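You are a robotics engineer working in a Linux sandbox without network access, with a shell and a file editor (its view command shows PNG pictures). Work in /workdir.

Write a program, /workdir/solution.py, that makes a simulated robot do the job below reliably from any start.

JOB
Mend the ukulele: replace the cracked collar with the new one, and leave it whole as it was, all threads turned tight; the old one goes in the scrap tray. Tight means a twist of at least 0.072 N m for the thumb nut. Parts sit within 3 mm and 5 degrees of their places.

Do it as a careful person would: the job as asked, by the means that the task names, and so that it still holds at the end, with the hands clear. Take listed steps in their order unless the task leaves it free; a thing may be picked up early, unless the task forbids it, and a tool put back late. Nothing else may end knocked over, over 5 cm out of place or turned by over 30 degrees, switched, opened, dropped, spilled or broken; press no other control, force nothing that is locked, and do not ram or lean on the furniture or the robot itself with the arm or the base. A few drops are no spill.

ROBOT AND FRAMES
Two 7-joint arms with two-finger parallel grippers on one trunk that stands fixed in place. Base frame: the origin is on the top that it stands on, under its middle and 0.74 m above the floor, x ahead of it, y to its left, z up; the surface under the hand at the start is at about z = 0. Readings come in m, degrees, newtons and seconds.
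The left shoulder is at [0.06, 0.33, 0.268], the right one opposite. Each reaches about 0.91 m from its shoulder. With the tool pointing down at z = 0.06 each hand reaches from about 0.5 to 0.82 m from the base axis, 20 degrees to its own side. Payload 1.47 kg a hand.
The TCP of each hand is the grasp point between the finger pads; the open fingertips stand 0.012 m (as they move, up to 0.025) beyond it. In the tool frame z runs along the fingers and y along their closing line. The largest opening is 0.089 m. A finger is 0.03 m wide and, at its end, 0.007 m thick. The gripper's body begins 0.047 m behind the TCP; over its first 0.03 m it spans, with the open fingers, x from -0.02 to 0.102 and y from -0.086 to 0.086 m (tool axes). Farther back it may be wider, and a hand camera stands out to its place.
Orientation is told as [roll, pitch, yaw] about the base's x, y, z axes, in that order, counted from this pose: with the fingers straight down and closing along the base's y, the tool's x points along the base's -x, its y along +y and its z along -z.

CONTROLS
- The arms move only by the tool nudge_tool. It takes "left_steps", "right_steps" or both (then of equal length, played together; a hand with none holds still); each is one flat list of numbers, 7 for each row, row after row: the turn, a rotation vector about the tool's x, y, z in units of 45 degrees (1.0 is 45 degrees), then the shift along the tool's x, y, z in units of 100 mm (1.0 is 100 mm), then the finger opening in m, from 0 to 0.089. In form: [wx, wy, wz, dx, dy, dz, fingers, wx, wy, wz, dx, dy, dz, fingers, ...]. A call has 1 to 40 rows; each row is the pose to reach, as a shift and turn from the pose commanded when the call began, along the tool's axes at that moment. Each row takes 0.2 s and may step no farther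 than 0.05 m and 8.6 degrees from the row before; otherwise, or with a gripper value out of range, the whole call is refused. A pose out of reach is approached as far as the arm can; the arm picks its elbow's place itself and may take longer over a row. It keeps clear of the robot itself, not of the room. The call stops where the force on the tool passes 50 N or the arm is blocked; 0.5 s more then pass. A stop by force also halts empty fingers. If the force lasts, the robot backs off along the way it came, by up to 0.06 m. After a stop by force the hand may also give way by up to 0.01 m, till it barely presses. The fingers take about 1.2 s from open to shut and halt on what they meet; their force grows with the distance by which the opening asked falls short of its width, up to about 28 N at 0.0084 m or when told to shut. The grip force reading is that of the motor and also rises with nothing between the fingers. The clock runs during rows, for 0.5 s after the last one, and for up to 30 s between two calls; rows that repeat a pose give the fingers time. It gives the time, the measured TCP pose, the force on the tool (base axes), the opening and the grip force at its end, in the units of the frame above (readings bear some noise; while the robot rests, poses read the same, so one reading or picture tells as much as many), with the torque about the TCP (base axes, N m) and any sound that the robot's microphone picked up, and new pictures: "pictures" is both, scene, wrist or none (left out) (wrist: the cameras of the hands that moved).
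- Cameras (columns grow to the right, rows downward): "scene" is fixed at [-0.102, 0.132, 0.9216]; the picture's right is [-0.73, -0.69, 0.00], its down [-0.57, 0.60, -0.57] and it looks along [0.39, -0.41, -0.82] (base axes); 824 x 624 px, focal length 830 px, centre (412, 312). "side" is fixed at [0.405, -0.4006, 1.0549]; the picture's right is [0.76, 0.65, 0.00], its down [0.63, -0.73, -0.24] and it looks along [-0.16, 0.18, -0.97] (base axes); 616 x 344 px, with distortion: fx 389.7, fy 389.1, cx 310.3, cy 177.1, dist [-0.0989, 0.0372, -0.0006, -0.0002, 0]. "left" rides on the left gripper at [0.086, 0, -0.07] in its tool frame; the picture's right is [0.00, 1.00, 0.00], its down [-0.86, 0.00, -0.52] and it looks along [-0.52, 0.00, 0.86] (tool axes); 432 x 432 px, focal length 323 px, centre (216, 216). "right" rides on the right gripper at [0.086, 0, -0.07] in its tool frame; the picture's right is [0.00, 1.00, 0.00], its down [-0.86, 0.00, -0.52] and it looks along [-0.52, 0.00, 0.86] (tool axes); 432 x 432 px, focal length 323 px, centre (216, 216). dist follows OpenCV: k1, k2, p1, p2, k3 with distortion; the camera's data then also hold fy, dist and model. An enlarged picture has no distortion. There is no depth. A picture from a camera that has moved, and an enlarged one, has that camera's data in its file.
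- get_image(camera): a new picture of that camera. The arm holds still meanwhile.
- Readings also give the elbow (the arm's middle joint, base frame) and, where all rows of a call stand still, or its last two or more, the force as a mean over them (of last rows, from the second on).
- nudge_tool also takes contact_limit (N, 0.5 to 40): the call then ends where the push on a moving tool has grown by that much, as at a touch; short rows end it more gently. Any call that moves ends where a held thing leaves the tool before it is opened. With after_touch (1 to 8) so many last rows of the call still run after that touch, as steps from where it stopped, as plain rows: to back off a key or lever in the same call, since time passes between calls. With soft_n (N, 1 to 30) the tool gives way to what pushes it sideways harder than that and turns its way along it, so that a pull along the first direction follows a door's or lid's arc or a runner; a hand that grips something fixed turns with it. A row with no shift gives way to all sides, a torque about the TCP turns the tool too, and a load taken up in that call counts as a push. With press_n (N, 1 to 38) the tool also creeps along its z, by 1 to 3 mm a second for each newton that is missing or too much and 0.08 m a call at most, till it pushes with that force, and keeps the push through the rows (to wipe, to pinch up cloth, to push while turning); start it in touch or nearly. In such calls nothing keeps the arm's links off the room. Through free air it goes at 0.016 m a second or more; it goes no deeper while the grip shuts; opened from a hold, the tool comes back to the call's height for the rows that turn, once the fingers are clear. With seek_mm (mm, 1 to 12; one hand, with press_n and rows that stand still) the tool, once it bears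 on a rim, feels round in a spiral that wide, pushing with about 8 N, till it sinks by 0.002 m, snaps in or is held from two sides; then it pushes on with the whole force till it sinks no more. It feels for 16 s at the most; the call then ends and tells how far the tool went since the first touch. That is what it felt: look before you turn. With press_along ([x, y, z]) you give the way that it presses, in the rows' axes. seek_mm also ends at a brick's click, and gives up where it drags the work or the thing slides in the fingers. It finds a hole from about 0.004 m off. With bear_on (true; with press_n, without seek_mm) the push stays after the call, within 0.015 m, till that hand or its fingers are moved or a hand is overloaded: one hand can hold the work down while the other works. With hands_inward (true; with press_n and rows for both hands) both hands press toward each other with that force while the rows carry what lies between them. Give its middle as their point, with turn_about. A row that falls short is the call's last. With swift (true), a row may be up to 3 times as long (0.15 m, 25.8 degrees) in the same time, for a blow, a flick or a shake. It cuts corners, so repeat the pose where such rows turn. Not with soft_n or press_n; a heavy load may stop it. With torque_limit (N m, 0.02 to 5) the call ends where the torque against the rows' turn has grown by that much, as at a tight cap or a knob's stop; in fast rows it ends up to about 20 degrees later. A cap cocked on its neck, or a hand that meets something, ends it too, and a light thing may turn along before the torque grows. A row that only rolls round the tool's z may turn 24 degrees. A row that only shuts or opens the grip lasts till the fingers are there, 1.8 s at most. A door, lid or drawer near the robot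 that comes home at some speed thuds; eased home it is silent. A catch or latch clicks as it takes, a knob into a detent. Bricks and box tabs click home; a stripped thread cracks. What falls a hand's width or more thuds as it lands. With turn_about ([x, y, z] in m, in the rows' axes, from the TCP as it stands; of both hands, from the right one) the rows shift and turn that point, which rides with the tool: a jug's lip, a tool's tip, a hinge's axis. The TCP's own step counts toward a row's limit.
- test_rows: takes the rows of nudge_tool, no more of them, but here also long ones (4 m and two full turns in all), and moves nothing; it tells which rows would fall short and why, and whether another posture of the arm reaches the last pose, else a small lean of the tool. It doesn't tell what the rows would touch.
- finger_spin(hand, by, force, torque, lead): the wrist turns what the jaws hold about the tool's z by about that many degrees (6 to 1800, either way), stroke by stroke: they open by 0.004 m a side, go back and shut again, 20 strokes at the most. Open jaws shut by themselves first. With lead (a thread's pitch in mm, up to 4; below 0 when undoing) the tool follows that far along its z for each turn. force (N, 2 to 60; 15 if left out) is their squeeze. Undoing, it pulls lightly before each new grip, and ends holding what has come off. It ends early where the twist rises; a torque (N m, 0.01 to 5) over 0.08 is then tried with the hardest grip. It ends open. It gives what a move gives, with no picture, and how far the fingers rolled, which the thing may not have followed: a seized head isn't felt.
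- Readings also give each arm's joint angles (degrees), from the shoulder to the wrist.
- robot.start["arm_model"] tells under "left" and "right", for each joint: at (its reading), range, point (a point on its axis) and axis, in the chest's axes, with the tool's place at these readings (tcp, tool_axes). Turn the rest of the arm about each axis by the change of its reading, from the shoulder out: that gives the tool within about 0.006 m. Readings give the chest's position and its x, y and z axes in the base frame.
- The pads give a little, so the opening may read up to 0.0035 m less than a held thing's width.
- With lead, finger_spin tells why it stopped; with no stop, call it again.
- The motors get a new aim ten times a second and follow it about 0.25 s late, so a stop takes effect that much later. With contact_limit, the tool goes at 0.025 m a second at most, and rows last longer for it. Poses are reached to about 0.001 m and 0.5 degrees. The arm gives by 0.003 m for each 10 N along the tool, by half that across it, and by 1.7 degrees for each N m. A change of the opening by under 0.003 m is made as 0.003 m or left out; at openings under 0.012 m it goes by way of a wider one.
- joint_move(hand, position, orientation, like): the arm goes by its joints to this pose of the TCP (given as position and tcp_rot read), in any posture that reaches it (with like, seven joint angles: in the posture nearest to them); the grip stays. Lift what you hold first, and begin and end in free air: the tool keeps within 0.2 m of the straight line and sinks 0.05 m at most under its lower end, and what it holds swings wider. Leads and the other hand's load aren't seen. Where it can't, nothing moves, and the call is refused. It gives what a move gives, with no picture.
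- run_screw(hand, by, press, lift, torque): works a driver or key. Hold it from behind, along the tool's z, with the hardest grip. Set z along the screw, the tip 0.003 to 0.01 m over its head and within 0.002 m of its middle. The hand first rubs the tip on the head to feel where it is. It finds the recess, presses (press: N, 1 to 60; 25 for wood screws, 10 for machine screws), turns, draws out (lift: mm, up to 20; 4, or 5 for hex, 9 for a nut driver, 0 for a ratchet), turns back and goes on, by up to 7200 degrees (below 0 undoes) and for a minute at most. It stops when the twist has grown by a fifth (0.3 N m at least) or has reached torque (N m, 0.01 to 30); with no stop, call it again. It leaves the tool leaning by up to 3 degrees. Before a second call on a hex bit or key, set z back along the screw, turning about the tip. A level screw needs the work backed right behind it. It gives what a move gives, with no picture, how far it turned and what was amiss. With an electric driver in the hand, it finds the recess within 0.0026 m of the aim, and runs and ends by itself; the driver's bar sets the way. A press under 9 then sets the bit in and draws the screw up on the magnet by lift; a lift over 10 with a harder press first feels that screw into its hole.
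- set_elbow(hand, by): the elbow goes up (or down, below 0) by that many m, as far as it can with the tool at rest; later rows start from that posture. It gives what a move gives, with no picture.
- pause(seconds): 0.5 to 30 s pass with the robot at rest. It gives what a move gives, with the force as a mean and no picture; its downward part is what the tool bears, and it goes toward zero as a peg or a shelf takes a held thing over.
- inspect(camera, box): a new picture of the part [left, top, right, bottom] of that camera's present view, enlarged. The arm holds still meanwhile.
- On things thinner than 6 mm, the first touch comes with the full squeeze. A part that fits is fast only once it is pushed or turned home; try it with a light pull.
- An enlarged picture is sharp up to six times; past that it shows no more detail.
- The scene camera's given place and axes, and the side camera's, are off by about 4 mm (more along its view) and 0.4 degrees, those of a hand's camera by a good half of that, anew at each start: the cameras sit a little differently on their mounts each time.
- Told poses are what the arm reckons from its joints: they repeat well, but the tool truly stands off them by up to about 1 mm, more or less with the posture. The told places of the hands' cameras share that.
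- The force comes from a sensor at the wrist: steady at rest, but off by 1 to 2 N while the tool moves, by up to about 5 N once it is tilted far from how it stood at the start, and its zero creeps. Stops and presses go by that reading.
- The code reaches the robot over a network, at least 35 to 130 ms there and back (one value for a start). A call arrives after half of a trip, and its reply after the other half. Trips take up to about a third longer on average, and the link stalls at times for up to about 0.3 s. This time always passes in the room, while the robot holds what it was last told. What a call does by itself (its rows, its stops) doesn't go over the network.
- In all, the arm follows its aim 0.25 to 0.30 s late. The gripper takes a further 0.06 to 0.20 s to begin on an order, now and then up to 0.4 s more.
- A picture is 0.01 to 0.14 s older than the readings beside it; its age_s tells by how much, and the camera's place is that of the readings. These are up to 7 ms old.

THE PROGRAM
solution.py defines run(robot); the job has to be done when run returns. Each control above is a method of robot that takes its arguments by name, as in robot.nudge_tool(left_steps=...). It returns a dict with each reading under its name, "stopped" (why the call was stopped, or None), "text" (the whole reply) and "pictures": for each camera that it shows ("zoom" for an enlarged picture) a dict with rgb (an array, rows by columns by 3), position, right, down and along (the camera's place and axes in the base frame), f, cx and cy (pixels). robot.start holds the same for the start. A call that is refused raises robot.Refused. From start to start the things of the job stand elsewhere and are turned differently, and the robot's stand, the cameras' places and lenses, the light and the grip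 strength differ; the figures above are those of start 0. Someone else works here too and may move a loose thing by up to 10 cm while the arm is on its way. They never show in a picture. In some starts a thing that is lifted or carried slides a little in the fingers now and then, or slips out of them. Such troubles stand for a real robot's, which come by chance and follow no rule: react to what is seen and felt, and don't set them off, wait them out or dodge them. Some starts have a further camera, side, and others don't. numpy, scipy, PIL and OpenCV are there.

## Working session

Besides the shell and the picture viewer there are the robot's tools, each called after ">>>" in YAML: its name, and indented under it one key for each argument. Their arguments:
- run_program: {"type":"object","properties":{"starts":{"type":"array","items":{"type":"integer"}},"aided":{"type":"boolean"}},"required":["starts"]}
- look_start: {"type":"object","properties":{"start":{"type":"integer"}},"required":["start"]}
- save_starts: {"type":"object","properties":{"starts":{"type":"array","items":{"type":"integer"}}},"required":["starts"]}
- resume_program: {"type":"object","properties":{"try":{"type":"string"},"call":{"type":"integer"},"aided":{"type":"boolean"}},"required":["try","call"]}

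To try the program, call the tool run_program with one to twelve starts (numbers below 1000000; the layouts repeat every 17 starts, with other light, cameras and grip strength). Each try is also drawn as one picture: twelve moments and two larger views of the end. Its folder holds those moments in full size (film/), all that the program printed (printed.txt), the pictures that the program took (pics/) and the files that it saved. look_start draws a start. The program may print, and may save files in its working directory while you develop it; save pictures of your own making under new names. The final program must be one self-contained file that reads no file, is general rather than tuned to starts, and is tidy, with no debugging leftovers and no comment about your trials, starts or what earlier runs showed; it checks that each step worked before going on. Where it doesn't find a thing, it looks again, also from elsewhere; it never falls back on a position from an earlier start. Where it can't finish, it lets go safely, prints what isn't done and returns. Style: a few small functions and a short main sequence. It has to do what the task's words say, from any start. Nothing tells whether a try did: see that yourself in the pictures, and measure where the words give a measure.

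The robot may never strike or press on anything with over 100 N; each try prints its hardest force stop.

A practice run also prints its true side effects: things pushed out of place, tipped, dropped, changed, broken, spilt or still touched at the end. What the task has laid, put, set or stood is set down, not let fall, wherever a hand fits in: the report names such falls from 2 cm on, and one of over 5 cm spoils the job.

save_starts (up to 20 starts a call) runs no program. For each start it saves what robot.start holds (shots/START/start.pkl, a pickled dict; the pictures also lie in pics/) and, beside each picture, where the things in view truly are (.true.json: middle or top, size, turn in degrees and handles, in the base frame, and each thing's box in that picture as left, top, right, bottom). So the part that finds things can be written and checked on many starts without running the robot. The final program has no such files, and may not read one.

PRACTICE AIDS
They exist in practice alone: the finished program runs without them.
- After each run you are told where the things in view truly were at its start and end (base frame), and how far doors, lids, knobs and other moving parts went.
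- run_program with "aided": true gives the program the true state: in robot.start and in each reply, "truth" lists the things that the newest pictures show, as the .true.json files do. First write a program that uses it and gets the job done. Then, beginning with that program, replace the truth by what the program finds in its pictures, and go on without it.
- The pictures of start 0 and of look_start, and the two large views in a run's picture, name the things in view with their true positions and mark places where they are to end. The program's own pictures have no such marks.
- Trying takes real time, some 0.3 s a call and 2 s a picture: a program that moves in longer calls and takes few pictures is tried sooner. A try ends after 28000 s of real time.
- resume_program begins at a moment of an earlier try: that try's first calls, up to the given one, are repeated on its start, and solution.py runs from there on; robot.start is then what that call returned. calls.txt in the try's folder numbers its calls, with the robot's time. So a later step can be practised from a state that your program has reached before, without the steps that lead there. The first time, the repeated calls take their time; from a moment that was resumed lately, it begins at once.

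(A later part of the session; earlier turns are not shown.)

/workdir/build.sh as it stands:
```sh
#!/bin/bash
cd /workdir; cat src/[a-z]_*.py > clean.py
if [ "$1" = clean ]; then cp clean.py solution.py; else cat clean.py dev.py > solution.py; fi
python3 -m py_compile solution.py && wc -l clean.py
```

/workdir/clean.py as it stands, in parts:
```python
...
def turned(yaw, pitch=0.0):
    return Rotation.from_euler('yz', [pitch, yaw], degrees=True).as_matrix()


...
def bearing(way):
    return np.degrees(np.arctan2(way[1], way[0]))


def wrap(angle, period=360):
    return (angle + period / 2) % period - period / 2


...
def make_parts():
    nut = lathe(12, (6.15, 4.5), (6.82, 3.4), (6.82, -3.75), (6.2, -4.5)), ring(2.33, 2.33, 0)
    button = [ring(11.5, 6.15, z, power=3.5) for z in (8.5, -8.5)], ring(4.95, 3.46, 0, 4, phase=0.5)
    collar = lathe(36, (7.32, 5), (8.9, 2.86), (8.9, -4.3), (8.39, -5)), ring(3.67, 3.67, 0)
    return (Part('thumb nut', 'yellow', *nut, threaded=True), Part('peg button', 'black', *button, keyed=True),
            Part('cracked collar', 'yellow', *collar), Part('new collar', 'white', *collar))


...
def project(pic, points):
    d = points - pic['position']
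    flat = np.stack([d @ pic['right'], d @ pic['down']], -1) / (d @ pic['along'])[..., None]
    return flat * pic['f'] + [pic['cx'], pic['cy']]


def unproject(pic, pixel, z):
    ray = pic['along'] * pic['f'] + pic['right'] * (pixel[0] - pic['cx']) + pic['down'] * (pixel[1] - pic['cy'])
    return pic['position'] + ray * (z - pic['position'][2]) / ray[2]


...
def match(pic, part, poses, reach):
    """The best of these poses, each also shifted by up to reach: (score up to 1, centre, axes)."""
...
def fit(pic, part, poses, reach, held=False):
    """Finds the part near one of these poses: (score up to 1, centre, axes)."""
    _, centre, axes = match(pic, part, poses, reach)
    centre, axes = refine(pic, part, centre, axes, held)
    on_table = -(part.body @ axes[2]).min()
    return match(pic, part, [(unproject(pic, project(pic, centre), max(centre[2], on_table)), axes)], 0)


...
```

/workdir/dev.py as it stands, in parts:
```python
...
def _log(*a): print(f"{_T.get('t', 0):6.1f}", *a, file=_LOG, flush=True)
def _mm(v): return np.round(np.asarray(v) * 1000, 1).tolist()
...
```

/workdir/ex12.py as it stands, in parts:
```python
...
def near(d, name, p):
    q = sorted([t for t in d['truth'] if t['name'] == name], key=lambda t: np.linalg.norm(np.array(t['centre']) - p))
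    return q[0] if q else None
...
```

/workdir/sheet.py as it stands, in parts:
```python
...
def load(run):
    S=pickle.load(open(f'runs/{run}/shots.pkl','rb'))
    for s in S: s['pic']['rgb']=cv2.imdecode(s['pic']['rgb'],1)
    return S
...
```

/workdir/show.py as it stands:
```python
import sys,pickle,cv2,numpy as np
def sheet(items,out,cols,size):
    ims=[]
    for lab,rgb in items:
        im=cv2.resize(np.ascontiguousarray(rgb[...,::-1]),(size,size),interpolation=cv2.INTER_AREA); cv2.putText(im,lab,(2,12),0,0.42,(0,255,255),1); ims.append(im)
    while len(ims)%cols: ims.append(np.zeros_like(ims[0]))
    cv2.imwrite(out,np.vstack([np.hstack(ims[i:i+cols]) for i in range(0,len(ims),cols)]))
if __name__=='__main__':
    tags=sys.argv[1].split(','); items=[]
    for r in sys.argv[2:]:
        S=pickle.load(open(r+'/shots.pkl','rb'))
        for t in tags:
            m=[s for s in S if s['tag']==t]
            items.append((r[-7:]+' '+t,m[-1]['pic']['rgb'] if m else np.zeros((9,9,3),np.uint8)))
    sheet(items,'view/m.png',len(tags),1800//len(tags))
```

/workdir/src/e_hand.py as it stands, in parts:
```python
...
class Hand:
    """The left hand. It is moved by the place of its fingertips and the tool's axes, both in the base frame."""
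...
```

```bash
cd /workdir; grep -E "JM|TROUBLE|REFUSED|test_rows|END|peg \[" runs/031_start12/log.txt | cut -c1-170
```

```text
   2.7   #1 JM right 2.7s [-141, 30, 106, 99, -29, 90, 112] [316.9, -46.2, 378.7] [-0.5, -0.8, 0.2] [0.0, 0.0, -0.1] None
   4.3   #3 JM left 1.6s [19, 13, 30, 88, 17, 102, -130] [302.9, -50.3, 331.8] [-0.2, -0.3, -0.1] [-0.2, 31.0, 0.0] None
   9.1   #8 JM left 3.8s [66, 15, 3, 109, -1, 56, -155] [253.6, -163.5, 160.3] [0.7, 0.3, -0.2] [-0.1, 0.2, -44.2] None
  18.0   #14 JM left 4.3s [68, 21, 1, 101, 0, 58, 25] [257.7, -195.9, 160.7] [0.4, -0.2, 0.2] [0.0, -0.1, 135.7] None
  24.1   #19 JM left 2.7s [70, 21, 0, 101, 0, 58, 115] [257.8, -195.5, 160.5] [0.5, 0.2, 0.0] [0.1, -0.2, -134.5] None
  33.5   #24 JM left 6.1s [60, 21, 11, 101, -4, 58, -152] [257.2, -195.8, 160.9] [-0.1, -0.1, 0.4] [0.0, -0.1, -44.6] None
  39.2   #29 JM left 2.6s [68, 21, 2, 101, -1, 58, -65] [257.1, -195.5, 160.2] [-0.2, 0.2, -0.3] [0.0, 0.0, 45.5] None
  48.5    peg [257.6, -196.2, 77.8] yaw 45.4 cam [1.2, 0.1, -0.2]
  51.7   #37 JM left 2.1s [20, 13, 29, 88, 17, 102, -130] [303.6, -49.7, 332.4] [0.5, 0.3, 0.5] [0.0, 31.0, 0.3] None
  56.6   #41 JM left 2.6s [67, 21, 2, 100, -1, 59, -65] [257.8, -196.2, 160.5] [0.2, -0.0, 0.0] [0.3, -0.2, 45.4] None
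 263.4   #60 JM left 2.8s [53, 14, 2, 110, 0, 55, 55] [359.9, -100.0, 160.8] [-0.1, -0.0, 0.3] [0.0, -0.1, -180.0] None
 280.1   #71 JM left 4.4s [22, 12, 26, 87, 18, 102, -130] [303.5, -49.9, 331.8] [0.4, 0.1, -0.1] [0.0, 30.9, -0.1] None
 284.9   #75 JM left 2.7s [68, 21, 2, 101, -1, 58, -65] [257.6, -196.5, 160.5] [-0.0, -0.3, 0.0] [0.1, 0.1, 45.3] None
 304.1   #84 JM left 3.3s [61, 2, -4, 126, 0, 52, 57] [310.4, -50.0, 160.7] [0.4, -0.0, 0.2] [-0.1, 0.0, 180.0] None
 327.8   #95 JM left 4.4s [20, 13, 29, 88, 17, 102, -130] [303.1, -50.2, 332.3] [-0.0, -0.2, 0.4] [0.0, 30.9, 0.0] None
 332.4   #99 JM left 2.5s [68, 21, 2, 101, -1, 58, -64] [258.2, -196.0, 160.3] [0.6, 0.2, -0.2] [0.0, -0.2, 45.4] None
 345.5   #108 JM left 2.2s [93, -15, -22, 143, -7, 51, -134] [188.1, -19.8, 160.2] [-0.4, 0.2, -0.3] [-0.1, -0.2, -30.0] None
 360.2   #119 JM left 2.3s [20, 12, 29, 88, 17, 102, -130] [302.8, -49.8, 332.2] [-0.3, 0.2, 0.3] [0.1, 30.7, 0.2] None
 382.6   #129 JM left 5.9s [86, 5, 5, 123, -1, 52, 120] [55.8, -143.0, 160.7] [-0.1, -0.4, 0.2] [0.2, -0.1, -151.4] None
 401.2   #138 JM left 4.5s [66, 21, 4, 101, -1, 58, -64] [257.6, -196.1, 160.1] [-0.0, 0.1, -0.4] [0.0, 0.1, 45.6] None
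 417.2   #149 JM left 2.2s [20, 12, 29, 88, 17, 102, -130] [303.3, -49.8, 331.7] [0.2, 0.2, -0.2] [-0.1, 30.7, -0.1] None
 432.0   #157 JM left 4.7s [51, 2, 6, 126, 0, 52, 57] [309.0, -51.6, 160.4] [-0.2, -0.4, -0.1] [0.0, -0.1, 179.9] None
 454.0   #166 JM left 3.3s [67, 21, 3, 101, -1, 58, -64] [257.5, -196.6, 161.1] [-0.1, -0.4, 0.6] [-0.1, 0.0, 45.3] None
 474.4   #177 JM left 2.2s [20, 13, 29, 87, 17, 102, -130] [303.4, -49.9, 332.3] [0.3, 0.1, 0.4] [0.0, 31.0, 0.0] None
 484.3   #185 JM left 4.3s [53, 14, 2, 111, -1, 55, 38] [359.6, -100.9, 160.2] [-0.1, -0.4, -0.3] [0.0, 0.1, 162.8] None
 500.8   #194 JM left 2.8s [66, 21, 4, 101, -2, 58, -64] [257.4, -195.9, 160.6] [-0.2, 0.3, 0.1] [-0.1, 0.0, 45.4] None
 512.3   #204 JM left 0.9s [67, 21, 3, 101, -1, 58, -64] [257.8, -196.4, 160.5] [0.2, -0.2, 0.0] [-0.2, 0.0, 45.5] None
 709.8   #228 JM left 1.5s [67, 21, 2, 101, -1, 58, -64] [257.3, -196.5, 160.6] [-0.3, -0.3, 0.1] [-0.1, -0.3, 45.5] None
 714.3   #232 JM left 0.9s [66, 21, 4, 100, -2, 58, -64] [257.9, -196.4, 160.5] [0.3, -0.2, 0.0] [0.2, 0.0, 45.4] None
 719.1   #237 JM left 2.2s [21, 13, 28, 87, 17, 102, -130] [303.3, -50.4, 331.9] [0.2, -0.4, 0.0] [0.2, 31.0, 0.1] None
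 720.9 END elbow 0.4978 wall 0.033016899999999995
```

```bash
cd /workdir; cat >> dev.py <<'E'
_arrive0 = Hand.arrive
def _arrive(self, reply, tips, axes):
    try: _arrive0(self, reply, tips, axes)
    finally: _log('      err', _mm(self.tips - tips), np.round(Rotation.from_matrix(self.axes @ axes.T).as_rotvec(degrees=True), 1).tolist())
Hand.arrive = _arrive
E
./build.sh
```

```text
735 clean.py
```

>>> run_program:
  starts: [2,0,1]
  aided: true

```text
start 2: the program ran to its end; ended at 835 s after 370 calls; force stops 0; side effects: none; picture: runs/032_start2/film.png
truly, at the start (base frame, m): collar middle [0.133, -0.217, 0.009], turned -64.0 degrees; peg button middle [0.258, -0.196, 0.06], turned -45.0 degrees; collar middle [0.288, -0.166, 0.047], turned -45.0 degrees; peg button middle [0.288, -0.166, 0.06], turned -45.0 degrees; collar middle [0.222, -0.16, 0.047], turned -45.0 degrees; peg button middle [0.222, -0.16, 0.06], turned -45.0 degrees; collar middle [0.252, -0.13, 0.047], turned -45.0 degrees; peg button middle [0.252, -0.13, 0.06], turned -45.0 degrees; thumb nut middle [0.258, -0.196, 0.073], turned -45.0 degrees; thumb nut middle [0.288, -0.166, 0.073], turned -45.0 degrees; thumb nut middle [0.222, -0.16, 0.073], turned -45.0 degrees; thumb nut middle [0.252, -0.13, 0.073], turned -45.0 degrees; cracked collar middle [0.258, -0.196, 0.047], turned -45.0 degrees; koa scrap top [0.182, -0.029, 0.004], turned 62.0 degrees; leaflet middle [0.536, -0.045, 0.133], turned -35.0 degrees; scrap tray middle [0.182, -0.029, 0.01], turned 62.0 degrees
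truly, at the end (base frame, m): collar middle [0.258, -0.196, 0.047], turned -24.0 degrees; peg button middle [0.258, -0.196, 0.06], turned -45.0 degrees; collar middle [0.288, -0.166, 0.047], turned -45.0 degrees; peg button middle [0.288, -0.166, 0.06], turned -45.0 degrees; collar middle [0.222, -0.16, 0.047], turned -45.0 degrees; peg button middle [0.222, -0.16, 0.06], turned -45.0 degrees; collar middle [0.252, -0.13, 0.047], turned -45.0 degrees; peg button middle [0.252, -0.13, 0.06], turned -45.0 degrees; thumb nut middle [0.258, -0.196, 0.073], turned -82.0 degrees; thumb nut middle [0.288, -0.166, 0.073], turned -45.0 degrees; thumb nut middle [0.222, -0.16, 0.073], turned -45.0 degrees; thumb nut middle [0.252, -0.13, 0.073], turned -45.0 degrees; cracked collar middle [0.18, -0.03, 0.009], turned -114.0 degrees; koa scrap top [0.182, -0.029, 0.004], turned 62.0 degrees; leaflet middle [0.536, -0.045, 0.133], turned -35.0 degrees; scrap tray middle [0.182, -0.029, 0.01], turned 62.0 degrees
lay_aside: the thumb nut slipped out
lay_aside: the thumb nut slipped out
lay_aside: the peg button slipped out
lay_aside: the peg button slipped out
lay_aside: the peg button slipped out

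start 0: the program ran to its end; ended at 642 s after 238 calls; force stops 0; side effects: none; picture: runs/032_start0/film.png
truly, at the start (base frame, m): collar middle [0.323, 0.044, 0.009], turned -112.0 degrees; peg button middle [0.294, -0.171, 0.06], turned -90.0 degrees; collar middle [0.336, -0.171, 0.047], turned -90.0 degrees; peg button middle [0.336, -0.171, 0.06], turned -90.0 degrees; collar middle [0.294, -0.12, 0.047], turned -90.0 degrees; peg button middle [0.294, -0.12, 0.06], turned -90.0 degrees; collar middle [0.336, -0.12, 0.047], turned -90.0 degrees; peg button middle [0.336, -0.12, 0.06], turned -90.0 degrees; thumb nut middle [0.294, -0.171, 0.073], turned -90.0 degrees; thumb nut middle [0.336, -0.171, 0.073], turned -90.0 degrees; thumb nut middle [0.294, -0.12, 0.073], turned -90.0 degrees; thumb nut middle [0.336, -0.12, 0.073], turned -90.0 degrees; cracked collar middle [0.294, -0.171, 0.047], turned -90.0 degrees; koa scrap top [0.094, -0.136, 0.004], turned -75.0 degrees; leaflet middle [0.593, -0.091, 0.133], turned -75.0 degrees; blue tray middle [0.323, 0.044, 0.005], turned -112.0 degrees
truly, at the end (base frame, m): collar middle [0.294, -0.172, 0.047], turned -98.0 degrees; peg button middle [0.294, -0.171, 0.06], turned -90.0 degrees; collar middle [0.336, -0.171, 0.047], turned -90.0 degrees; peg button middle [0.336, -0.171, 0.06], turned -90.0 degrees; collar middle [0.294, -0.12, 0.047], turned -90.0 degrees; peg button middle [0.294, -0.12, 0.06], turned -90.0 degrees; collar middle [0.336, -0.12, 0.047], turned -90.0 degrees; peg button middle [0.336, -0.12, 0.06], turned -90.0 degrees; thumb nut middle [0.294, -0.171, 0.073], turned 36.0 degrees; thumb nut middle [0.336, -0.171, 0.073], turned -90.0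 degrees; thumb nut middle [0.294, -0.12, 0.073], turned -90.0 degrees; thumb nut middle [0.336, -0.12, 0.073], turned -90.0 degrees; cracked collar middle [0.093, -0.138, 0.009], turned -84.0 degrees; koa scrap top [0.094, -0.136, 0.004], turned -75.0 degrees; wax tin middle [0.355, -0.755, 0.017], turned -102.0 degrees; blue tray middle [0.323, 0.044, 0.005], turned -112.0 degrees

start 1: the program ran to its end; ended at 661 s after 238 calls; force stops 0; side effects: none; picture: runs/032_start1/film.png
truly, at the start (base frame, m): collar middle [0.181, 0.025, 0.009], turned -107.0 degrees; peg button middle [0.244, -0.121, 0.06], turned -90.0 degrees; collar middle [0.286, -0.121, 0.047], turned -90.0 degrees; peg button middle [0.286, -0.121, 0.06], turned -90.0 degrees; collar middle [0.244, -0.07, 0.047], turned -90.0 degrees; peg button middle [0.244, -0.07, 0.06], turned -90.0 degrees; collar middle [0.286, -0.07, 0.047], turned -90.0 degrees; peg button middle [0.286, -0.07, 0.06], turned -90.0 degrees; thumb nut middle [0.244, -0.121, 0.073], turned -90.0 degrees; thumb nut middle [0.286, -0.121, 0.073], turned -90.0 degrees; thumb nut middle [0.244, -0.07, 0.073], turned -90.0 degrees; thumb nut middle [0.286, -0.07, 0.073], turned -90.0 degrees; cracked collar middle [0.244, -0.121, 0.047], turned -90.0 degrees; koa scrap top [0.338, 0.062, 0.004], turned -94.0 degrees; leaflet middle [0.55, -0.109, 0.133], turned -107.0 degrees; scrap tray middle [0.338, 0.062, 0.01], turned -94.0 degrees
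truly, at the end (base frame, m): collar middle [0.244, -0.121, 0.047], turned -91.0 degrees; peg button middle [0.244, -0.121, 0.06], turned -90.0 degrees; collar middle [0.286, -0.121, 0.047], turned -90.0 degrees; peg button middle [0.286, -0.121, 0.06], turned -90.0 degrees; collar middle [0.244, -0.07, 0.047], turned -90.0 degrees; peg button middle [0.244, -0.07, 0.06], turned -90.0 degrees; collar middle [0.286, -0.07, 0.047], turned -90.0 degrees; peg button middle [0.286, -0.07, 0.06], turned -90.0 degrees; thumb nut middle [0.244, -0.121, 0.073], turned -124.0 degrees; thumb nut middle [0.286, -0.121, 0.073], turned -90.0 degrees; thumb nut middle [0.244, -0.07, 0.073], turned -90.0 degrees; thumb nut middle [0.286, -0.07, 0.073], turned -90.0 degrees; cracked collar middle [0.34, 0.064, 0.009], turned -91.0 degrees; koa scrap top [0.338, 0.062, 0.004], turned -94.0 degrees; wax tin middle [0.305, -0.705, 0.017], turned -102.0 degrees; scrap tray middle [0.338, 0.062, 0.01], turned -94.0 degrees
```

```bash
cd /workdir; grep -v -E "finger_spin" runs/032_start2/log.txt | sed -n '45,175p' | cut -c1-175; grep END runs/032*/log.txt
```

```text
  47.1       err [-0.4, -0.0, -0.2] [-0.2, -0.1, -0.1]
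  49.3       err [-0.2, 0.1, 0.3] [-0.2, -0.1, -0.1]
  49.3 #39 roomiest [370.0, -120.0, 0.0]
  49.3    pose [370.0, -120.0, 0.0] [0.0, 0.0, 0.0] -180
  49.3 #40 pick thumb nut
  51.6   #41 JM left 2.3s [67, 21, 3, 100, -1, 58, -64] [258.6, -196.3, 160.1] [0.0, -0.3, -0.4] [0.3, 0.0, 45.5] None
  51.6       err [-0.1, -0.2, -0.4] [0.2, 0.2, -0.0]
  53.1       err [-0.5, 0.2, -0.2] [-0.1, -0.0, -0.1]
  53.1   #43 [8] sight thumb nut  True [0.8] [258.6, -196.5, 74.0] yaw 17.4 tilt 0.0 
  54.9 #44 nudge_tool {'contact_limit': 5}  [258.5, -196.2, 117.6] [-0.2, 0.1, 47.1] gap 0.0317 F [0.0, 0.0, 0.5] 
  54.9   #45 [9] sight thumb nut  True [0.8] [258.5, -196.3, 74.0] yaw 22.8 tilt 0.0 
  54.9   #46 [10] sight thumb nut  True [0.81] [258.5, -196.3, 73.9] yaw 21.6 tilt 0.0 
  57.6       err [-0.2, -0.1, -0.5] [-0.2, -0.1, 0.2]
 110.1   #49 [11] sight thumb nut  True [0.83] [258.4, -196.3, 74.8] yaw 9.1 tilt 0.0 
 111.9       err [-0.2, -0.5, -0.1] [0.0, -0.3, 0.0]
 172.4   #52 [12] sight thumb nut  True [0.84] [258.7, -196.0, 76.7] yaw -1.6 tilt 0.0 
 173.6       err [0.3, -0.4, -0.5] [-0.2, 0.3, 0.0]
 235.1   #55 [13] sight thumb nut  True [0.84] [258.3, -196.5, 77.6] yaw 8.3 tilt 0.0 
 236.3       err [0.5, -0.3, -0.3] [0.1, 0.1, 0.1]
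 255.8       err [-0.2, -0.4, 0.1] [-0.0, -0.0, -0.1]
 255.8 #58 put thumb nut [370.0, -120.0, 4.5]
 256.7       err [-0.2, -0.1, 0.3] [0.0, 0.0, 0.0]
 259.1   #60 JM left 2.4s [69, 20, -11, 104, 5, 57, 93] [338.2, -142.0, 149.7] [-31.8, -22.0, -10.8] [-1.2, -0.5, -142.8] stopped (left hand): the held thing left the tool; th
 260.7       err [-0.4, -0.3, 0.4] [-0.1, 0.1, 0.2]
 260.7       err [-32.7, -22.0, -10.4] [1.0, 1.0, 37.4]
 260.7 TROUBLE in put the thumb nut slipped out
 260.7 TROUBLE in lay_aside the thumb nut slipped out
 260.7 #61 lay_aside thumb nut
 261.7       err [-0.8, -0.3, 0.7] [-0.1, 0.1, 0.2]
 266.8   #64 JM left 5.1s [20, 13, 29, 88, 18, 102, -130] [303.0, -50.0, 331.6] [-0.1, 0.0, -0.3] [-0.1, 31.2, 0.0] None
 266.8       err [-0.2, -0.0, -0.2] [-0.1, 0.2, 0.1]
 268.6       err [-0.2, -0.0, -0.3] [-0.1, 0.2, 0.1]
 268.6 #66 roomiest [400.0, -150.0, 0.0]
 268.6    pose [400.0, -150.0, 0.0] [0.0, 0.0, 0.0] -90
 268.6 #67 pick thumb nut
 268.6 #67 search thumb nut
 269.6   #69 JM left 1.0s [20, 13, 29, 88, 18, 102, -130] [303.0, -50.0, 331.5] [-0.1, 0.0, -0.4] [-0.1, 31.2, 0.0] None
 269.6       err [-0.2, -0.0, -0.3] [-0.1, 0.2, 0.1]
 270.6       err [-0.2, -0.0, -0.3] [-0.1, 0.2, 0.1]
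 270.6   #72 [16] sight thumb nut  True [0.89] [332.1, -146.9, 4.5] yaw -1.6 tilt 0.0 
 271.8       err [0.1, 0.5, 0.0] [-0.1, -0.0, 0.1]
 271.8   #74 [17] sight thumb nut  True [0.91] [332.3, -147.1, 4.5] yaw 4.5 tilt 0.0 
 273.1       err [-0.1, 0.3, -0.2] [0.0, 0.1, 0.0]
 273.1 #75 roomiest [332.3, -147.1, 4.5]
 273.1    pose [340.5, -141.5, 4.5] [8.2, 5.7, 0.0] -145
 278.3   #77 JM left 5.2s [58, 19, 1, 104, 0, 57, 94] [340.6, -141.0, 160.4] [0.1, 0.5, -0.1] [0.0, 0.0, -145.5] None
 278.3       err [0.1, 0.5, -0.1] [0.0, 0.0, -0.0]
 279.8       err [0.7, 0.3, -0.2] [0.0, 0.0, -0.0]
 279.8   #79 [18] sight thumb nut  True [0.94] [332.8, -146.6, 4.5] yaw 6.6 tilt 0.0 
 284.0 #80 nudge_tool {'contact_limit': 5}  [341.2, -140.9, 48.0] [-0.3, 0.0, -143.5] gap 0.0317 F [0.0, 0.1, 0.0] 
 284.0   #81 [19] sight thumb nut  True [0.93] [332.4, -147.1, 4.5] yaw 18.7 tilt 0.0 
 285.9 #82 nudge_tool {'contact_limit': 5}  [340.8, -141.5, 28.5] [-0.1, 0.1, -146.0] gap 0.0317 F [-0.2, 0.2, -0.1] 
 287.5       err [0.1, -0.1, 0.5] [0.1, -0.0, -0.3]
 290.3   #84 J [58, 21, 2, 107, -1, 52, 93] [340.4, -141.3, 125.6] [-0.1, 0.1, -146.5] 11
 290.3       err [-0.3, 0.2, 0.1] [0.1, -0.0, -0.2]
 290.3 #84 put thumb nut [400.0, -150.0, 4.5]
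 291.2       err [-0.4, 0.2, 0.4] [0.1, -0.0, -0.2]
 292.9   #86 JM left 1.7s [67, 27, -15, 93, 7, 61, 140] [400.0, -150.2, 160.0] [-0.0, -0.2, -0.5] [0.2, 0.1, -90.3] None
 292.9       err [0.1, -0.2, -0.5] [0.1, -0.2, -0.3]
 294.3       err [-0.2, 0.3, -0.1] [-0.0, 0.2, 0.2]
 294.3   #88 [20] sight thumb nut held True [0.83] [400.4, -160.5, 32.7] yaw 11.5 tilt 0.2 [-10.8, 0.6, -1.3]
 295.5       err [-0.2, 0.0, 0.1] [0.2, 0.0, 0.0]
 297.4 #90 nudge_tool {'contact_limit': 3}  [399.4, -138.9, 33.6] [-0.2, 0.1, -89.8] gap 0.0 F [-0.1, 0.2, 0.1] stopped in row 9 (left hand): the held thing left the tool; 
 298.8       err [0.0, -0.1, 0.0] [0.0, 0.0, 0.0]
 298.8 TROUBLE in put the thumb nut slipped out
 298.8 TROUBLE in lay_aside the thumb nut slipped out
 300.2       err [0.0, -0.5, 0.0] [-0.1, -0.0, -0.0]
 300.2 #92 lay_aside thumb nut
 301.2       err [0.2, 0.3, 0.1] [-0.1, -0.0, -0.1]
 307.2   #95 JM left 6.0s [21, 12, 28, 88, 18, 102, -130] [303.0, -49.7, 332.0] [-0.1, 0.3, 0.1] [-0.2, 31.0, -0.1] None
 307.2       err [-0.1, 0.2, 0.1] [-0.2, 0.0, 0.0]
 309.0       err [-0.0, 0.1, 0.0] [-0.2, 0.0, 0.0]
 309.0 #97 roomiest [230.0, 100.0, 0.0]
 309.0    pose [230.0, 100.0, 0.0] [0.0, 0.0, 0.0] -75
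 309.0 #98 pick thumb nut
 309.0 #98 search thumb nut
 309.9   #100 JM left 0.9s [21, 12, 28, 88, 18, 102, -130] [303.1, -49.8, 331.9] [-0.0, 0.2, 0.0] [-0.2, 31.0, -0.1] None
 309.9       err [-0.0, 0.1, 0.0] [-0.2, 0.0, 0.0]
 310.9       err [-0.0, 0.1, 0.0] [-0.2, 0.0, 0.0]
 310.9   #103 [23] sight thumb nut  True [0.85] [400.6, -149.2, 4.5] yaw 15.8 tilt 0.0 
 312.2       err [0.1, -0.3, -0.3] [-0.3, 0.0, 0.1]
 312.2   #105 [24] sight thumb nut  True [0.87] [400.3, -149.1, 4.5] yaw 6.9 tilt 0.0 
 313.3       err [0.1, 0.1, -0.5] [-0.2, 0.0, 0.0]
 313.3 #106 roomiest [400.3, -149.1, 4.5]
 313.3    pose [400.3, -149.1, 4.5] [0.0, 0.0, 0.0] -83
 319.6   #108 JM left 6.3s [65, 26, -12, 94, 6, 61, 148] [400.1, -148.6, 160.3] [-0.2, 0.5, -0.2] [0.0, 0.0, -83.1] None
 319.6       err [-0.2, 0.5, -0.2] [0.0, 0.0, -0.0]
 321.1       err [0.2, 0.5, 0.1] [-0.1, -0.0, -0.0]
 321.1   #110 [25] sight thumb nut  True [0.92] [400.8, -148.9, 4.7] yaw -2.3 tilt 0.0 
 325.2 #111 nudge_tool {'contact_limit': 5}  [401.1, -149.1, 48.2] [-0.2, 0.2, -77.3] gap 0.0312 F [-0.1, 0.3, 0.2] 
 325.2   #112 [26] sight thumb nut  True [0.91] [400.8, -149.8, 4.5] yaw 11.7 tilt 0.0 
 327.2 #113 nudge_tool {'contact_limit': 5}  [400.2, -149.8, 27.8] [0.3, 0.0, -78.3] gap 0.0312 F [-0.1, 0.2, 0.3] 
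 328.8       err [-0.4, 0.1, -0.2] [0.1, -0.3, 0.0]
 331.6   #115 J [65, 29, -13, 96, 7, 56, 152] [400.8, -149.8, 125.5] [-0.1, 0.0, -78.3] 11
 331.6       err [-0.1, -0.0, -0.0] [-0.0, 0.1, 0.0]
 331.6 #115 put thumb nut [230.0, 100.0, 4.5]
 332.5       err [0.1, -0.5, 0.4] [-0.0, 0.1, 0.0]
 334.7   #117 JM left 2.2s [24, -37, 29, 158, 20, 57, 142] [229.9, 100.3, 160.0] [-0.1, 0.3, -0.5] [0.0, -0.2, -75.2] None
 334.7       err [-0.1, 0.2, -0.5] [-0.2, -0.1, -0.2]
 336.1       err [0.2, 0.1, -0.2] [0.0, 0.0, -0.2]
 336.1   #119 [27] sight thumb nut held True [0.84] [230.8, 100.1, 33.5] yaw 22.9 tilt 0.5 [-0.2, 0.6, -2.2]
 337.3       err [-0.2, 0.3, 0.0] [0.1, 0.1, 0.1]
 340.4 #121 nudge_tool {'contact_limit': 3}  [229.3, 99.8, 27.8] [0.4, -0.2, -75.2] gap 0.0131 F [0.1, 0.3, 0.3] stopped in row 13 (left hand): the force on the tool changed
 341.5       err [0.1, -0.3, -0.1] [0.1, 0.1, 0.1]
 342.9       err [-0.2, -0.0, 0.1] [-0.0, 0.0, 0.1]
 342.9   #124 [28] sight thumb nut  True [0.92] [230.0, 100.0, 4.5] yaw 12.3 tilt 0.0 
 344.3       err [0.2, -0.0, 0.0] [-0.0, 0.0, 0.1]
 344.3 #125 lay_aside peg button
 345.3       err [-0.1, 0.5, 0.0] [-0.0, 0.0, 0.1]
 351.3   #128 JM left 6.0s [20, 13, 28, 88, 18, 102, -130] [302.9, -49.9, 331.5] [-0.2, 0.1, -0.4] [-0.1, 31.2, 0.2] None
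 351.3       err [-0.3, 0.0, -0.3] [-0.1, 0.2, 0.3]
 353.3       err [-0.3, -0.1, -0.4] [-0.1, 0.2, 0.3]
 353.3 #130 roomiest [370.0, -120.0, 0.0]
 353.3    pose [370.0, -120.0, 0.0] [0.0, 0.0, 0.0] -180
 353.3 #131 pick peg button
 355.5   #132 JM left 2.2s [67, 21, 3, 100, -1, 58, -64] [258.9, -195.8, 160.6] [0.3, 0.2, 0.1] [0.2, -0.1, 45.6] None
 355.5       err [0.3, 0.3, 0.1] [0.2, 0.1, 0.1]
 357.0       err [-0.0, 0.1, 0.3] [-0.1, -0.1, -0.0]
 357.0   #134 [30] sight peg button  True [0.87] [258.2, -196.4, 61.0] yaw 45.3 tilt 0.0 
 359.6 #135 nudge_tool {'contact_limit': 5}  [258.5, -196.1, 104.2] [-0.2, 0.0, 45.5] gap 0.0384 F [-0.2, 0.4, 0.3] 
 359.6   #136 [31] sight peg button  True [0.82] [258.4, -196.4, 61.0] yaw 45.4 tilt 0.0 
 362.1 #137 nudge_tool {'contact_limit': 5}  [258.1, -196.2, 80.1] [-0.2, 0.0, 45.5] gap 0.0384 F [-0.1, 0.2, 0.0] 
 363.7       err [-0.2, 0.0, -0.4] [-0.1, -0.1, 0.1]
 365.5       err [0.2, 0.3, -0.1] [-0.1, -0.1, 0.1]
 365.5 #139 put peg button [370.0, -120.0, 8.5]
 366.5       err [-0.0, 0.0, 0.2] [-0.1, -0.1, 0.1]
 369.2   #141 JM left 2.7s [55, 19, 3, 104, -1, 57, 37] [355.7, -133.2, 160.8] [-14.3, -13.2, 0.3] [0.0, 0.1, 158.7] stopped (left hand): the held thing left the tool; the com
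 370.8       err [-2.2, -0.5, -0.1] [-0.1, 0.1, -0.6]
 370.8       err [-16.4, -13.7, 0.2] [-0.1, 0.0, -21.9]
 370.8 TROUBLE in put the peg button slipped out
 370.8 TROUBLE in lay_aside the peg button slipped out
runs/032_start0/log.txt: 641.9 END elbow 0.496 wall 0.02417939999999999
runs/032_start1/log.txt: 660.4 END elbow 0.506 wall 0.08646609999999999
runs/032_start2/log.txt: 834.9 END elbow 0.453 wall 0.023896599999999983
```

```bash
cd /workdir; grep -v -E "finger_spin|  err" runs/032_start2/log.txt | awk '$1>370 && $1<530' | grep -v -E "roomiest|JM left (0|1)\.[0-9]s \[2" | cut -c1-165
```

```text
 370.8 TROUBLE in put the peg button slipped out
 370.8 TROUBLE in lay_aside the peg button slipped out
 370.8 #142 lay_aside peg button
 374.8   #144 JM left 4.0s [22, 12, 27, 88, 18, 102, -130] [302.4, -49.7, 332.2] [-0.7, 0.3, 0.3] [-0.2, 30.9, 0.0] None
 376.6    pose [330.0, -80.0, 0.0] [0.0, 0.0, 0.0] -90
 376.6 #147 pick peg button
 376.6 #147 search peg button
 378.5   #152 [34] sight peg button  True [0.52, 0.8, 0.87] [382.1, -136.2, 6.2] yaw -106.2 tilt 90.0 
 381.5   #154 [35] sight peg button  True [0.43, 0.68, 0.58] [383.5, -134.3, 11.5] yaw 62.5 tilt 90.0 
 384.2    pose [383.5, -134.3, 11.5] [0.0, 0.0, 0.0] -118
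 389.4   #157 JM left 5.2s [38, 17, 12, 110, 21, 47, 98] [387.1, -126.8, 159.4] [-0.4, -0.3, 0.4] [0.0, -20.0, -117.6] None
 390.9   #159 [36] sight peg button  True [0.45, 0.65, 0.8] [384.8, -132.7, 7.8] yaw -1.0 tilt 90.0 
 396.7 #160 nudge_tool {'contact_limit': 5}  [376.6, -128.9, 49.5] [-0.3, -20.2, -29.8] gap 0.0301 F [1.0, 0.1, 0.2] 
 396.7   #161 [37] sight peg button  True [0.19, 0.13, 0.93] [382.1, -136.1, 6.7] yaw 51.3 tilt 90.0 
 400.4 #162 nudge_tool {'contact_limit': 5}  [374.7, -131.2, 30.8] [-0.2, -20.2, -29.8] gap 0.0301 F [0.9, 0.2, 0.4] 
 404.4 #164 nudge_tool {}  [374.3, -132.0, 124.0] [-0.3, -20.2, -29.9] gap 0.0 F [0.8, 0.4, 0.2] stopped in row 11 (left hand): the held thing left the tool;
 404.4   #164 J [126, 44, -74, 120, 55, 39, 173] [374.3, -132.0, 124.0] [-0.3, -20.2, -29.9] 11
 406.0 TROUBLE in pick the peg button slipped out
 406.0 TROUBLE in lay_aside the peg button slipped out
 406.0 #165 lay_aside peg button
 413.7   #168 JM left 6.7s [21, 12, 28, 88, 18, 102, -130] [303.5, -49.5, 331.7] [0.4, 0.5, -0.2] [-0.1, 30.9, -0.1] None
 415.6    pose [340.0, -90.0, 0.0] [0.0, 0.0, 0.0] -105
 415.6 #171 pick peg button
 415.6 #171 search peg button
 417.6   #176 [40] sight peg button  True [0.87] [422.0, -157.9, 8.5] yaw 60.3 tilt 0.0 
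 419.7   #178 [41] sight peg button  True [0.88] [422.5, -157.9, 8.5] yaw 60.4 tilt 0.0 
 421.4    pose [422.5, -157.9, 8.5] [0.0, 0.0, 0.0] 60
 423.5   #181 JM left 2.1s [52, 30, 2, 87, -1, 63, -66] [422.2, -158.0, 160.4] [-0.3, -0.1, -0.1] [0.0, -0.2, 60.4] None
 424.5   #183 [42] sight peg button  True [0.91] [422.2, -158.7, 9.6] yaw 60.3 tilt 0.0 
 429.1 #184 nudge_tool {'contact_limit': 5}  [422.5, -158.4, 52.9] [0.0, -0.1, 60.4] gap 0.0301 F [-0.1, 0.1, 0.6] 
 429.1   #185 [43] sight peg button  True [0.91] [422.3, -158.4, 9.2] yaw 60.1 tilt 0.0 
 431.7 #186 nudge_tool {'contact_limit': 5}  [422.2, -158.1, 28.8] [0.0, -0.1, 60.0] gap 0.0301 F [0.0, 0.1, 0.4] 
 436.0   #188 J [50, 32, 4, 90, -2, 58, -65] [421.8, -157.8, 125.5] [0.0, -0.1, 60.0] 11
 436.0 #188 put peg button [340.0, -90.0, 8.5]
 438.9   #190 JM left 1.9s [53, 27, 1, 92, -1, 61, -30] [407.9, -148.4, 162.0] [67.9, -58.4, 1.5] [0.0, 0.1, 95.2] stopped (left hand): the held thing left the tool;
 440.5 TROUBLE in put the peg button slipped out
 440.5 TROUBLE in lay_aside the peg button slipped out
 440.5 #191 lay_aside peg button
 443.3   #193 JM left 2.8s [23, 12, 26, 87, 18, 102, -130] [303.2, -49.8, 331.9] [0.1, 0.2, 0.0] [0.0, 31.0, -0.1] None
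 445.1    pose [340.0, -90.0, 0.0] [0.0, 0.0, 0.0] -180
 445.1 #196 pick peg button
 445.1 #196 search peg button
 447.0   #201 [46] sight peg button  True [0.94] [416.5, -137.1, 8.5] yaw -265.5 tilt 0.0 
 449.0   #203 [47] sight peg button  True [0.94] [416.5, -136.7, 8.5] yaw -265.6 tilt 0.1 
 450.8    pose [416.5, -136.7, 8.5] [0.0, 0.0, 0.0] -266
 453.5   #206 JM left 2.7s [51, 26, 2, 94, -1, 60, -32] [416.9, -136.6, 160.1] [0.4, 0.1, -0.4] [-0.1, 0.0, 94.3] None
 455.1   #208 [48] sight peg button  True [0.92] [416.7, -138.0, 9.0] yaw -265.5 tilt 0.0 
 459.8 #209 nudge_tool {'contact_limit': 5}  [416.9, -138.0, 52.6] [0.0, 0.1, 94.3] gap 0.0301 F [-0.3, 0.0, 0.8] 
 459.8   #210 [49] sight peg button  True [0.9] [416.9, -137.7, 9.0] yaw -265.4 tilt 0.0 
 462.5 #211 nudge_tool {'contact_limit': 5}  [416.8, -137.9, 28.1] [0.0, 0.1, 94.3] gap 0.0301 F [-0.2, -0.1, 0.6] 
 466.8   #213 J [51, 28, 2, 96, -1, 56, -32] [416.8, -138.0, 126.0] [0.0, 0.1, 94.8] 11
 466.8 #213 put peg button [340.0, -90.0, 8.5]
 470.3   #215 JM left 2.5s [62, 11, -6, 115, 1, 54, 56] [340.1, -89.6, 160.5] [0.1, 0.4, 0.0] [-0.1, 0.2, -180.0] None
 471.7   #217 [50] sight peg button held True [0.8] [339.7, -89.6, 40.3] yaw -0.6 tilt 0.7 [-0.4, 0.3, -5.5]
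 477.0 #219 nudge_tool {'contact_limit': 3}  [340.4, -90.2, 29.3] [0.1, -0.5, -179.5] gap 0.0125 F [-0.2, 0.1, 0.9] stopped in row 15 (left hand): the force on the t
 479.8   #222 [51] sight peg button  True [0.94] [340.1, -90.4, 9.3] yaw 0.6 tilt 0.0 
 481.8 #223 scrap cracked collar
 487.2   #226 JM left 4.4s [20, 12, 28, 88, 18, 102, -130] [302.5, -50.2, 331.9] [-0.6, -0.2, 0.0] [-0.1, 30.9, 0.0] None
 489.2    pose [180.6, -29.4, 4.0] [0.0, 0.0, 0.0] 0
 489.2 #229 pick cracked collar
 491.3   #230 JM left 2.1s [67, 21, 2, 100, -1, 58, -64] [258.6, -195.9, 161.1] [0.0, 0.1, 0.6] [0.2, -0.2, 45.4] None
 492.3   #232 [53] sight cracked collar  True [0.74] [258.8, -196.4, 47.6] yaw -1.9 tilt 0.0 
 494.7 #233 nudge_tool {'contact_limit': 5}  [259.0, -196.6, 91.1] [0.1, 0.1, 43.4] gap 0.036 F [-0.3, 0.2, 0.7] 
 494.7   #234 [54] sight cracked collar  True [0.66] [258.7, -195.8, 47.2] yaw 1.5 tilt 0.0 
 496.7 #235 nudge_tool {'contact_limit': 5}  [258.6, -195.3, 70.1] [0.1, 0.0, 46.5] gap 0.036 F [0.0, -0.1, 0.8] 
 500.3   #237 J [66, 24, 4, 103, -2, 53, -63] [258.5, -195.5, 125.8] [0.1, 0.1, 46.5] 7
 500.3 #237 put cracked collar [180.6, -29.4, 9.0]
 503.1   #239 JM left 1.8s [68, -12, 4, 142, 1, 50, -109] [180.6, -29.0, 160.5] [0.0, 0.4, 0.0] [0.1, -0.2, 0.1] None
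 504.4   #241 [55] sight cracked collar held True [0.83] [180.9, -29.1, 38.7] yaw 1.8 tilt 0.3 [-0.5, 0.1, -2.7]
 508.9 #243 nudge_tool {'contact_limit': 3}  [180.1, -29.6, 31.1] [0.0, -0.2, 0.2] gap 0.0163 F [-0.2, -0.1, 0.9] stopped in row 14 (left hand): the force on the too
 511.6   #246 [56] sight cracked collar  True [0.83] [180.2, -29.8, 9.0] yaw -2.2 tilt 0.0 
 513.0 #247 put_on new collar
 513.0 #247 pick new collar
 513.0 #247 search new collar
 517.8   #253 [58] sight new collar  True [0.97] [132.4, -218.2, 7.5] yaw 0.2 tilt 0.0 
 519.1   #255 [59] sight new collar  True [0.97] [132.3, -218.3, 7.6] yaw -1.1 tilt 0.0 
 520.3   test_rows left hand would fall short: row 10, 11 (row 10: the arm would meet the robot's body; short by 0.029 m and 3.0 degrees; no clear posture reaches th
 520.3    pose [132.3, -218.3, 7.6] [0.0, 0.0, 0.0] 14
 522.3   #259 JM left 2.0s [80, 20, 3, 103, -1, 58, -83] [132.8, -218.1, 160.3] [0.5, 0.2, -0.2] [0.2, -0.2, 13.8] None
 523.9   #261 [60] sight new collar  True [0.95] [133.8, -217.1, 8.4] yaw 3.1 tilt 0.0 
 527.8 #262 nudge_tool {'contact_limit': 5}  [133.8, -216.9, 51.5] [0.0, -0.3, 17.9] gap 0.0355 F [0.2, 0.1, 0.5] 
 527.8   #263 [61] sight new collar  True [0.93] [133.7, -216.9, 8.9] yaw -1.9 tilt 0.0 
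 529.9 #264 nudge_tool {'contact_limit': 5}  [133.7, -217.0, 31.7] [0.2, 0.0, 13.2] gap 0.0355 F [-0.3, 0.0, 0.9] 
```

```bash
cd /workdir; cat sheet.py | head -40; python3 sheet.py 4 380 032_start2:33,34,35,36,37,39,40,45
```

```text
import sys,pickle,cv2,numpy as np
from show import sheet
def load(run):
    S=pickle.load(open(f'runs/{run}/shots.pkl','rb'))
    for s in S: s['pic']['rgb']=cv2.imdecode(s['pic']['rgb'],1)
    return S
if __name__=='__main__':
    items=[]
    for a in sys.argv[3:]:
        run,idx=a.split(':'); S=load(run)
        for i in idx.split(','):
            items.append((f'{run[-9:]} [{i}]',S[int(i)]['pic']['rgb']))
    sheet(items,'view/m.png',int(sys.argv[1]),int(sys.argv[2]))
```

View /workdir/view/m.png

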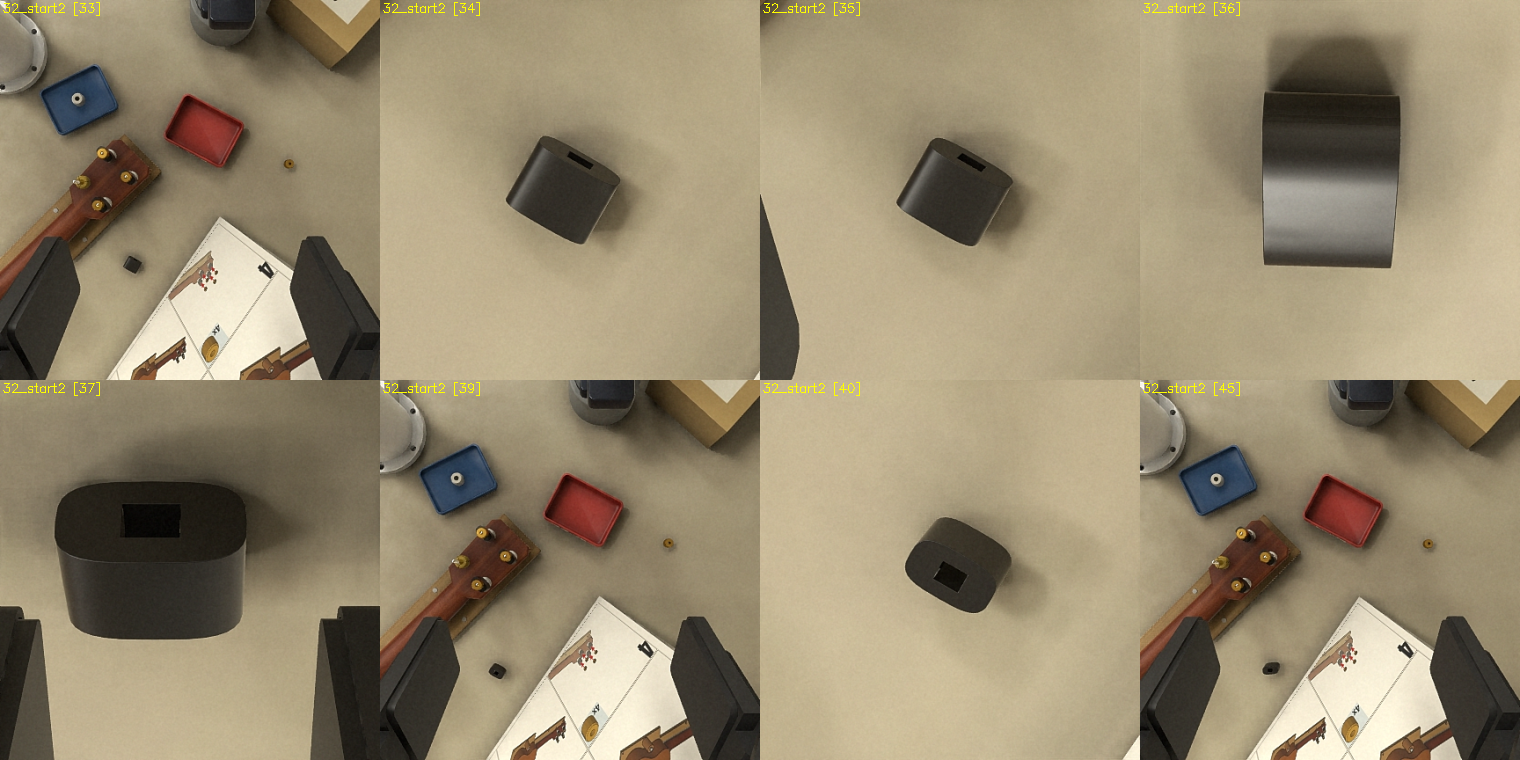

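```bash
cd /workdir; cat > t_top.py <<'E'
import time
from clean import *
from sheet import load
S=load('032_start2'); nut,button,old,new=make_parts()
for step in 12,6,4:
    rests=[[turned(yaw, 90) @ turned(roll) for yaw in range(0,180,step)] for roll in (0,90)]
    for i in 34,35,36,37:
        s=S[i]; pic=s['pic']; near=s['point']; t=time.time()
        places=[unproject(pic, project(pic, near), near[2] + d) for d in (-0.003,0,0.003)]
        out=[]
        for r in rests:
            c=match(pic,button,list(product(places,r)),0.008); f=fit(pic,button,list(product(places,r)),0.008)
            out.append((round(c[0],2),round(f[0],2),(f[1]*1000).round(1).tolist(),round(wrap(bearing(f[2][:,2]),180))))
        print(step,i,out,round(time.time()-t,1))
E
python3 t_top.py
```

```text
12 34 [(np.float64(0.76), np.float64(0.8), [379.8, -131.7, 24.1], 62), (np.float64(0.54), np.float64(0.87), [382.1, -136.2, 6.2], -29)] 1.7
12 35 [(np.float64(0.69), np.float64(0.68), [383.5, -134.3, 11.5], 62), (np.float64(0.58), np.float64(0.58), [378.8, -130.7, 16.7], 61)] 1.9
12 36 [(np.float64(0.73), np.float64(0.65), [386.9, -128.8, 11.5], -29), (np.float64(0.57), np.float64(0.8), [384.8, -132.7, 7.8], -30)] 2.3
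12 37 [(np.float64(0.43), np.float64(0.13), [375.9, -130.3, 11.5], 77), (np.float64(0.77), np.float64(0.93), [382.1, -136.1, 6.7], -30)] 2.3
6 34 [(np.float64(0.76), np.float64(0.8), [379.8, -131.7, 24.1], 62), (np.float64(0.88), np.float64(0.87), [382.1, -136.2, 6.2], -29)] 2.9
6 35 [(np.float64(0.7), np.float64(0.68), [383.4, -134.3, 11.5], 62), (np.float64(0.87), np.float64(0.85), [382.2, -136.2, 6.2], -30)] 3.4
6 36 [(np.float64(0.8), np.float64(0.72), [385.6, -131.2, 11.5], -29), (np.float64(0.87), np.float64(0.84), [382.9, -135.9, 6.2], -30)] 4.2
6 37 [(np.float64(0.47), np.float64(0.14), [375.8, -130.4, 11.5], 77), (np.float64(0.92), np.float64(0.93), [382.1, -136.1, 6.7], -30)] 4.3
4 34 [(np.float64(0.77), np.float64(0.8), [379.7, -131.7, 24.2], 62), (np.float64(0.85), np.float64(0.87), [382.1, -136.2, 6.2], -29)] 4.3
4 35 [(np.float64(0.71), np.float64(0.68), [383.4, -134.3, 11.5], 62), (np.float64(0.84), np.float64(0.85), [382.2, -136.2, 6.2], -30)] 4.8
4 36 [(np.float64(0.77), np.float64(0.72), [385.6, -131.2, 11.5], -29), (np.float64(0.81), np.float64(0.84), [382.9, -135.9, 6.2], -30)] 5.8
4 37 [(np.float64(0.47), np.float64(0.13), [375.8, -130.3, 11.5], 78), (np.float64(0.92), np.float64(0.93), [382.1, -136.1, 6.6], -30)] 6.6
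```

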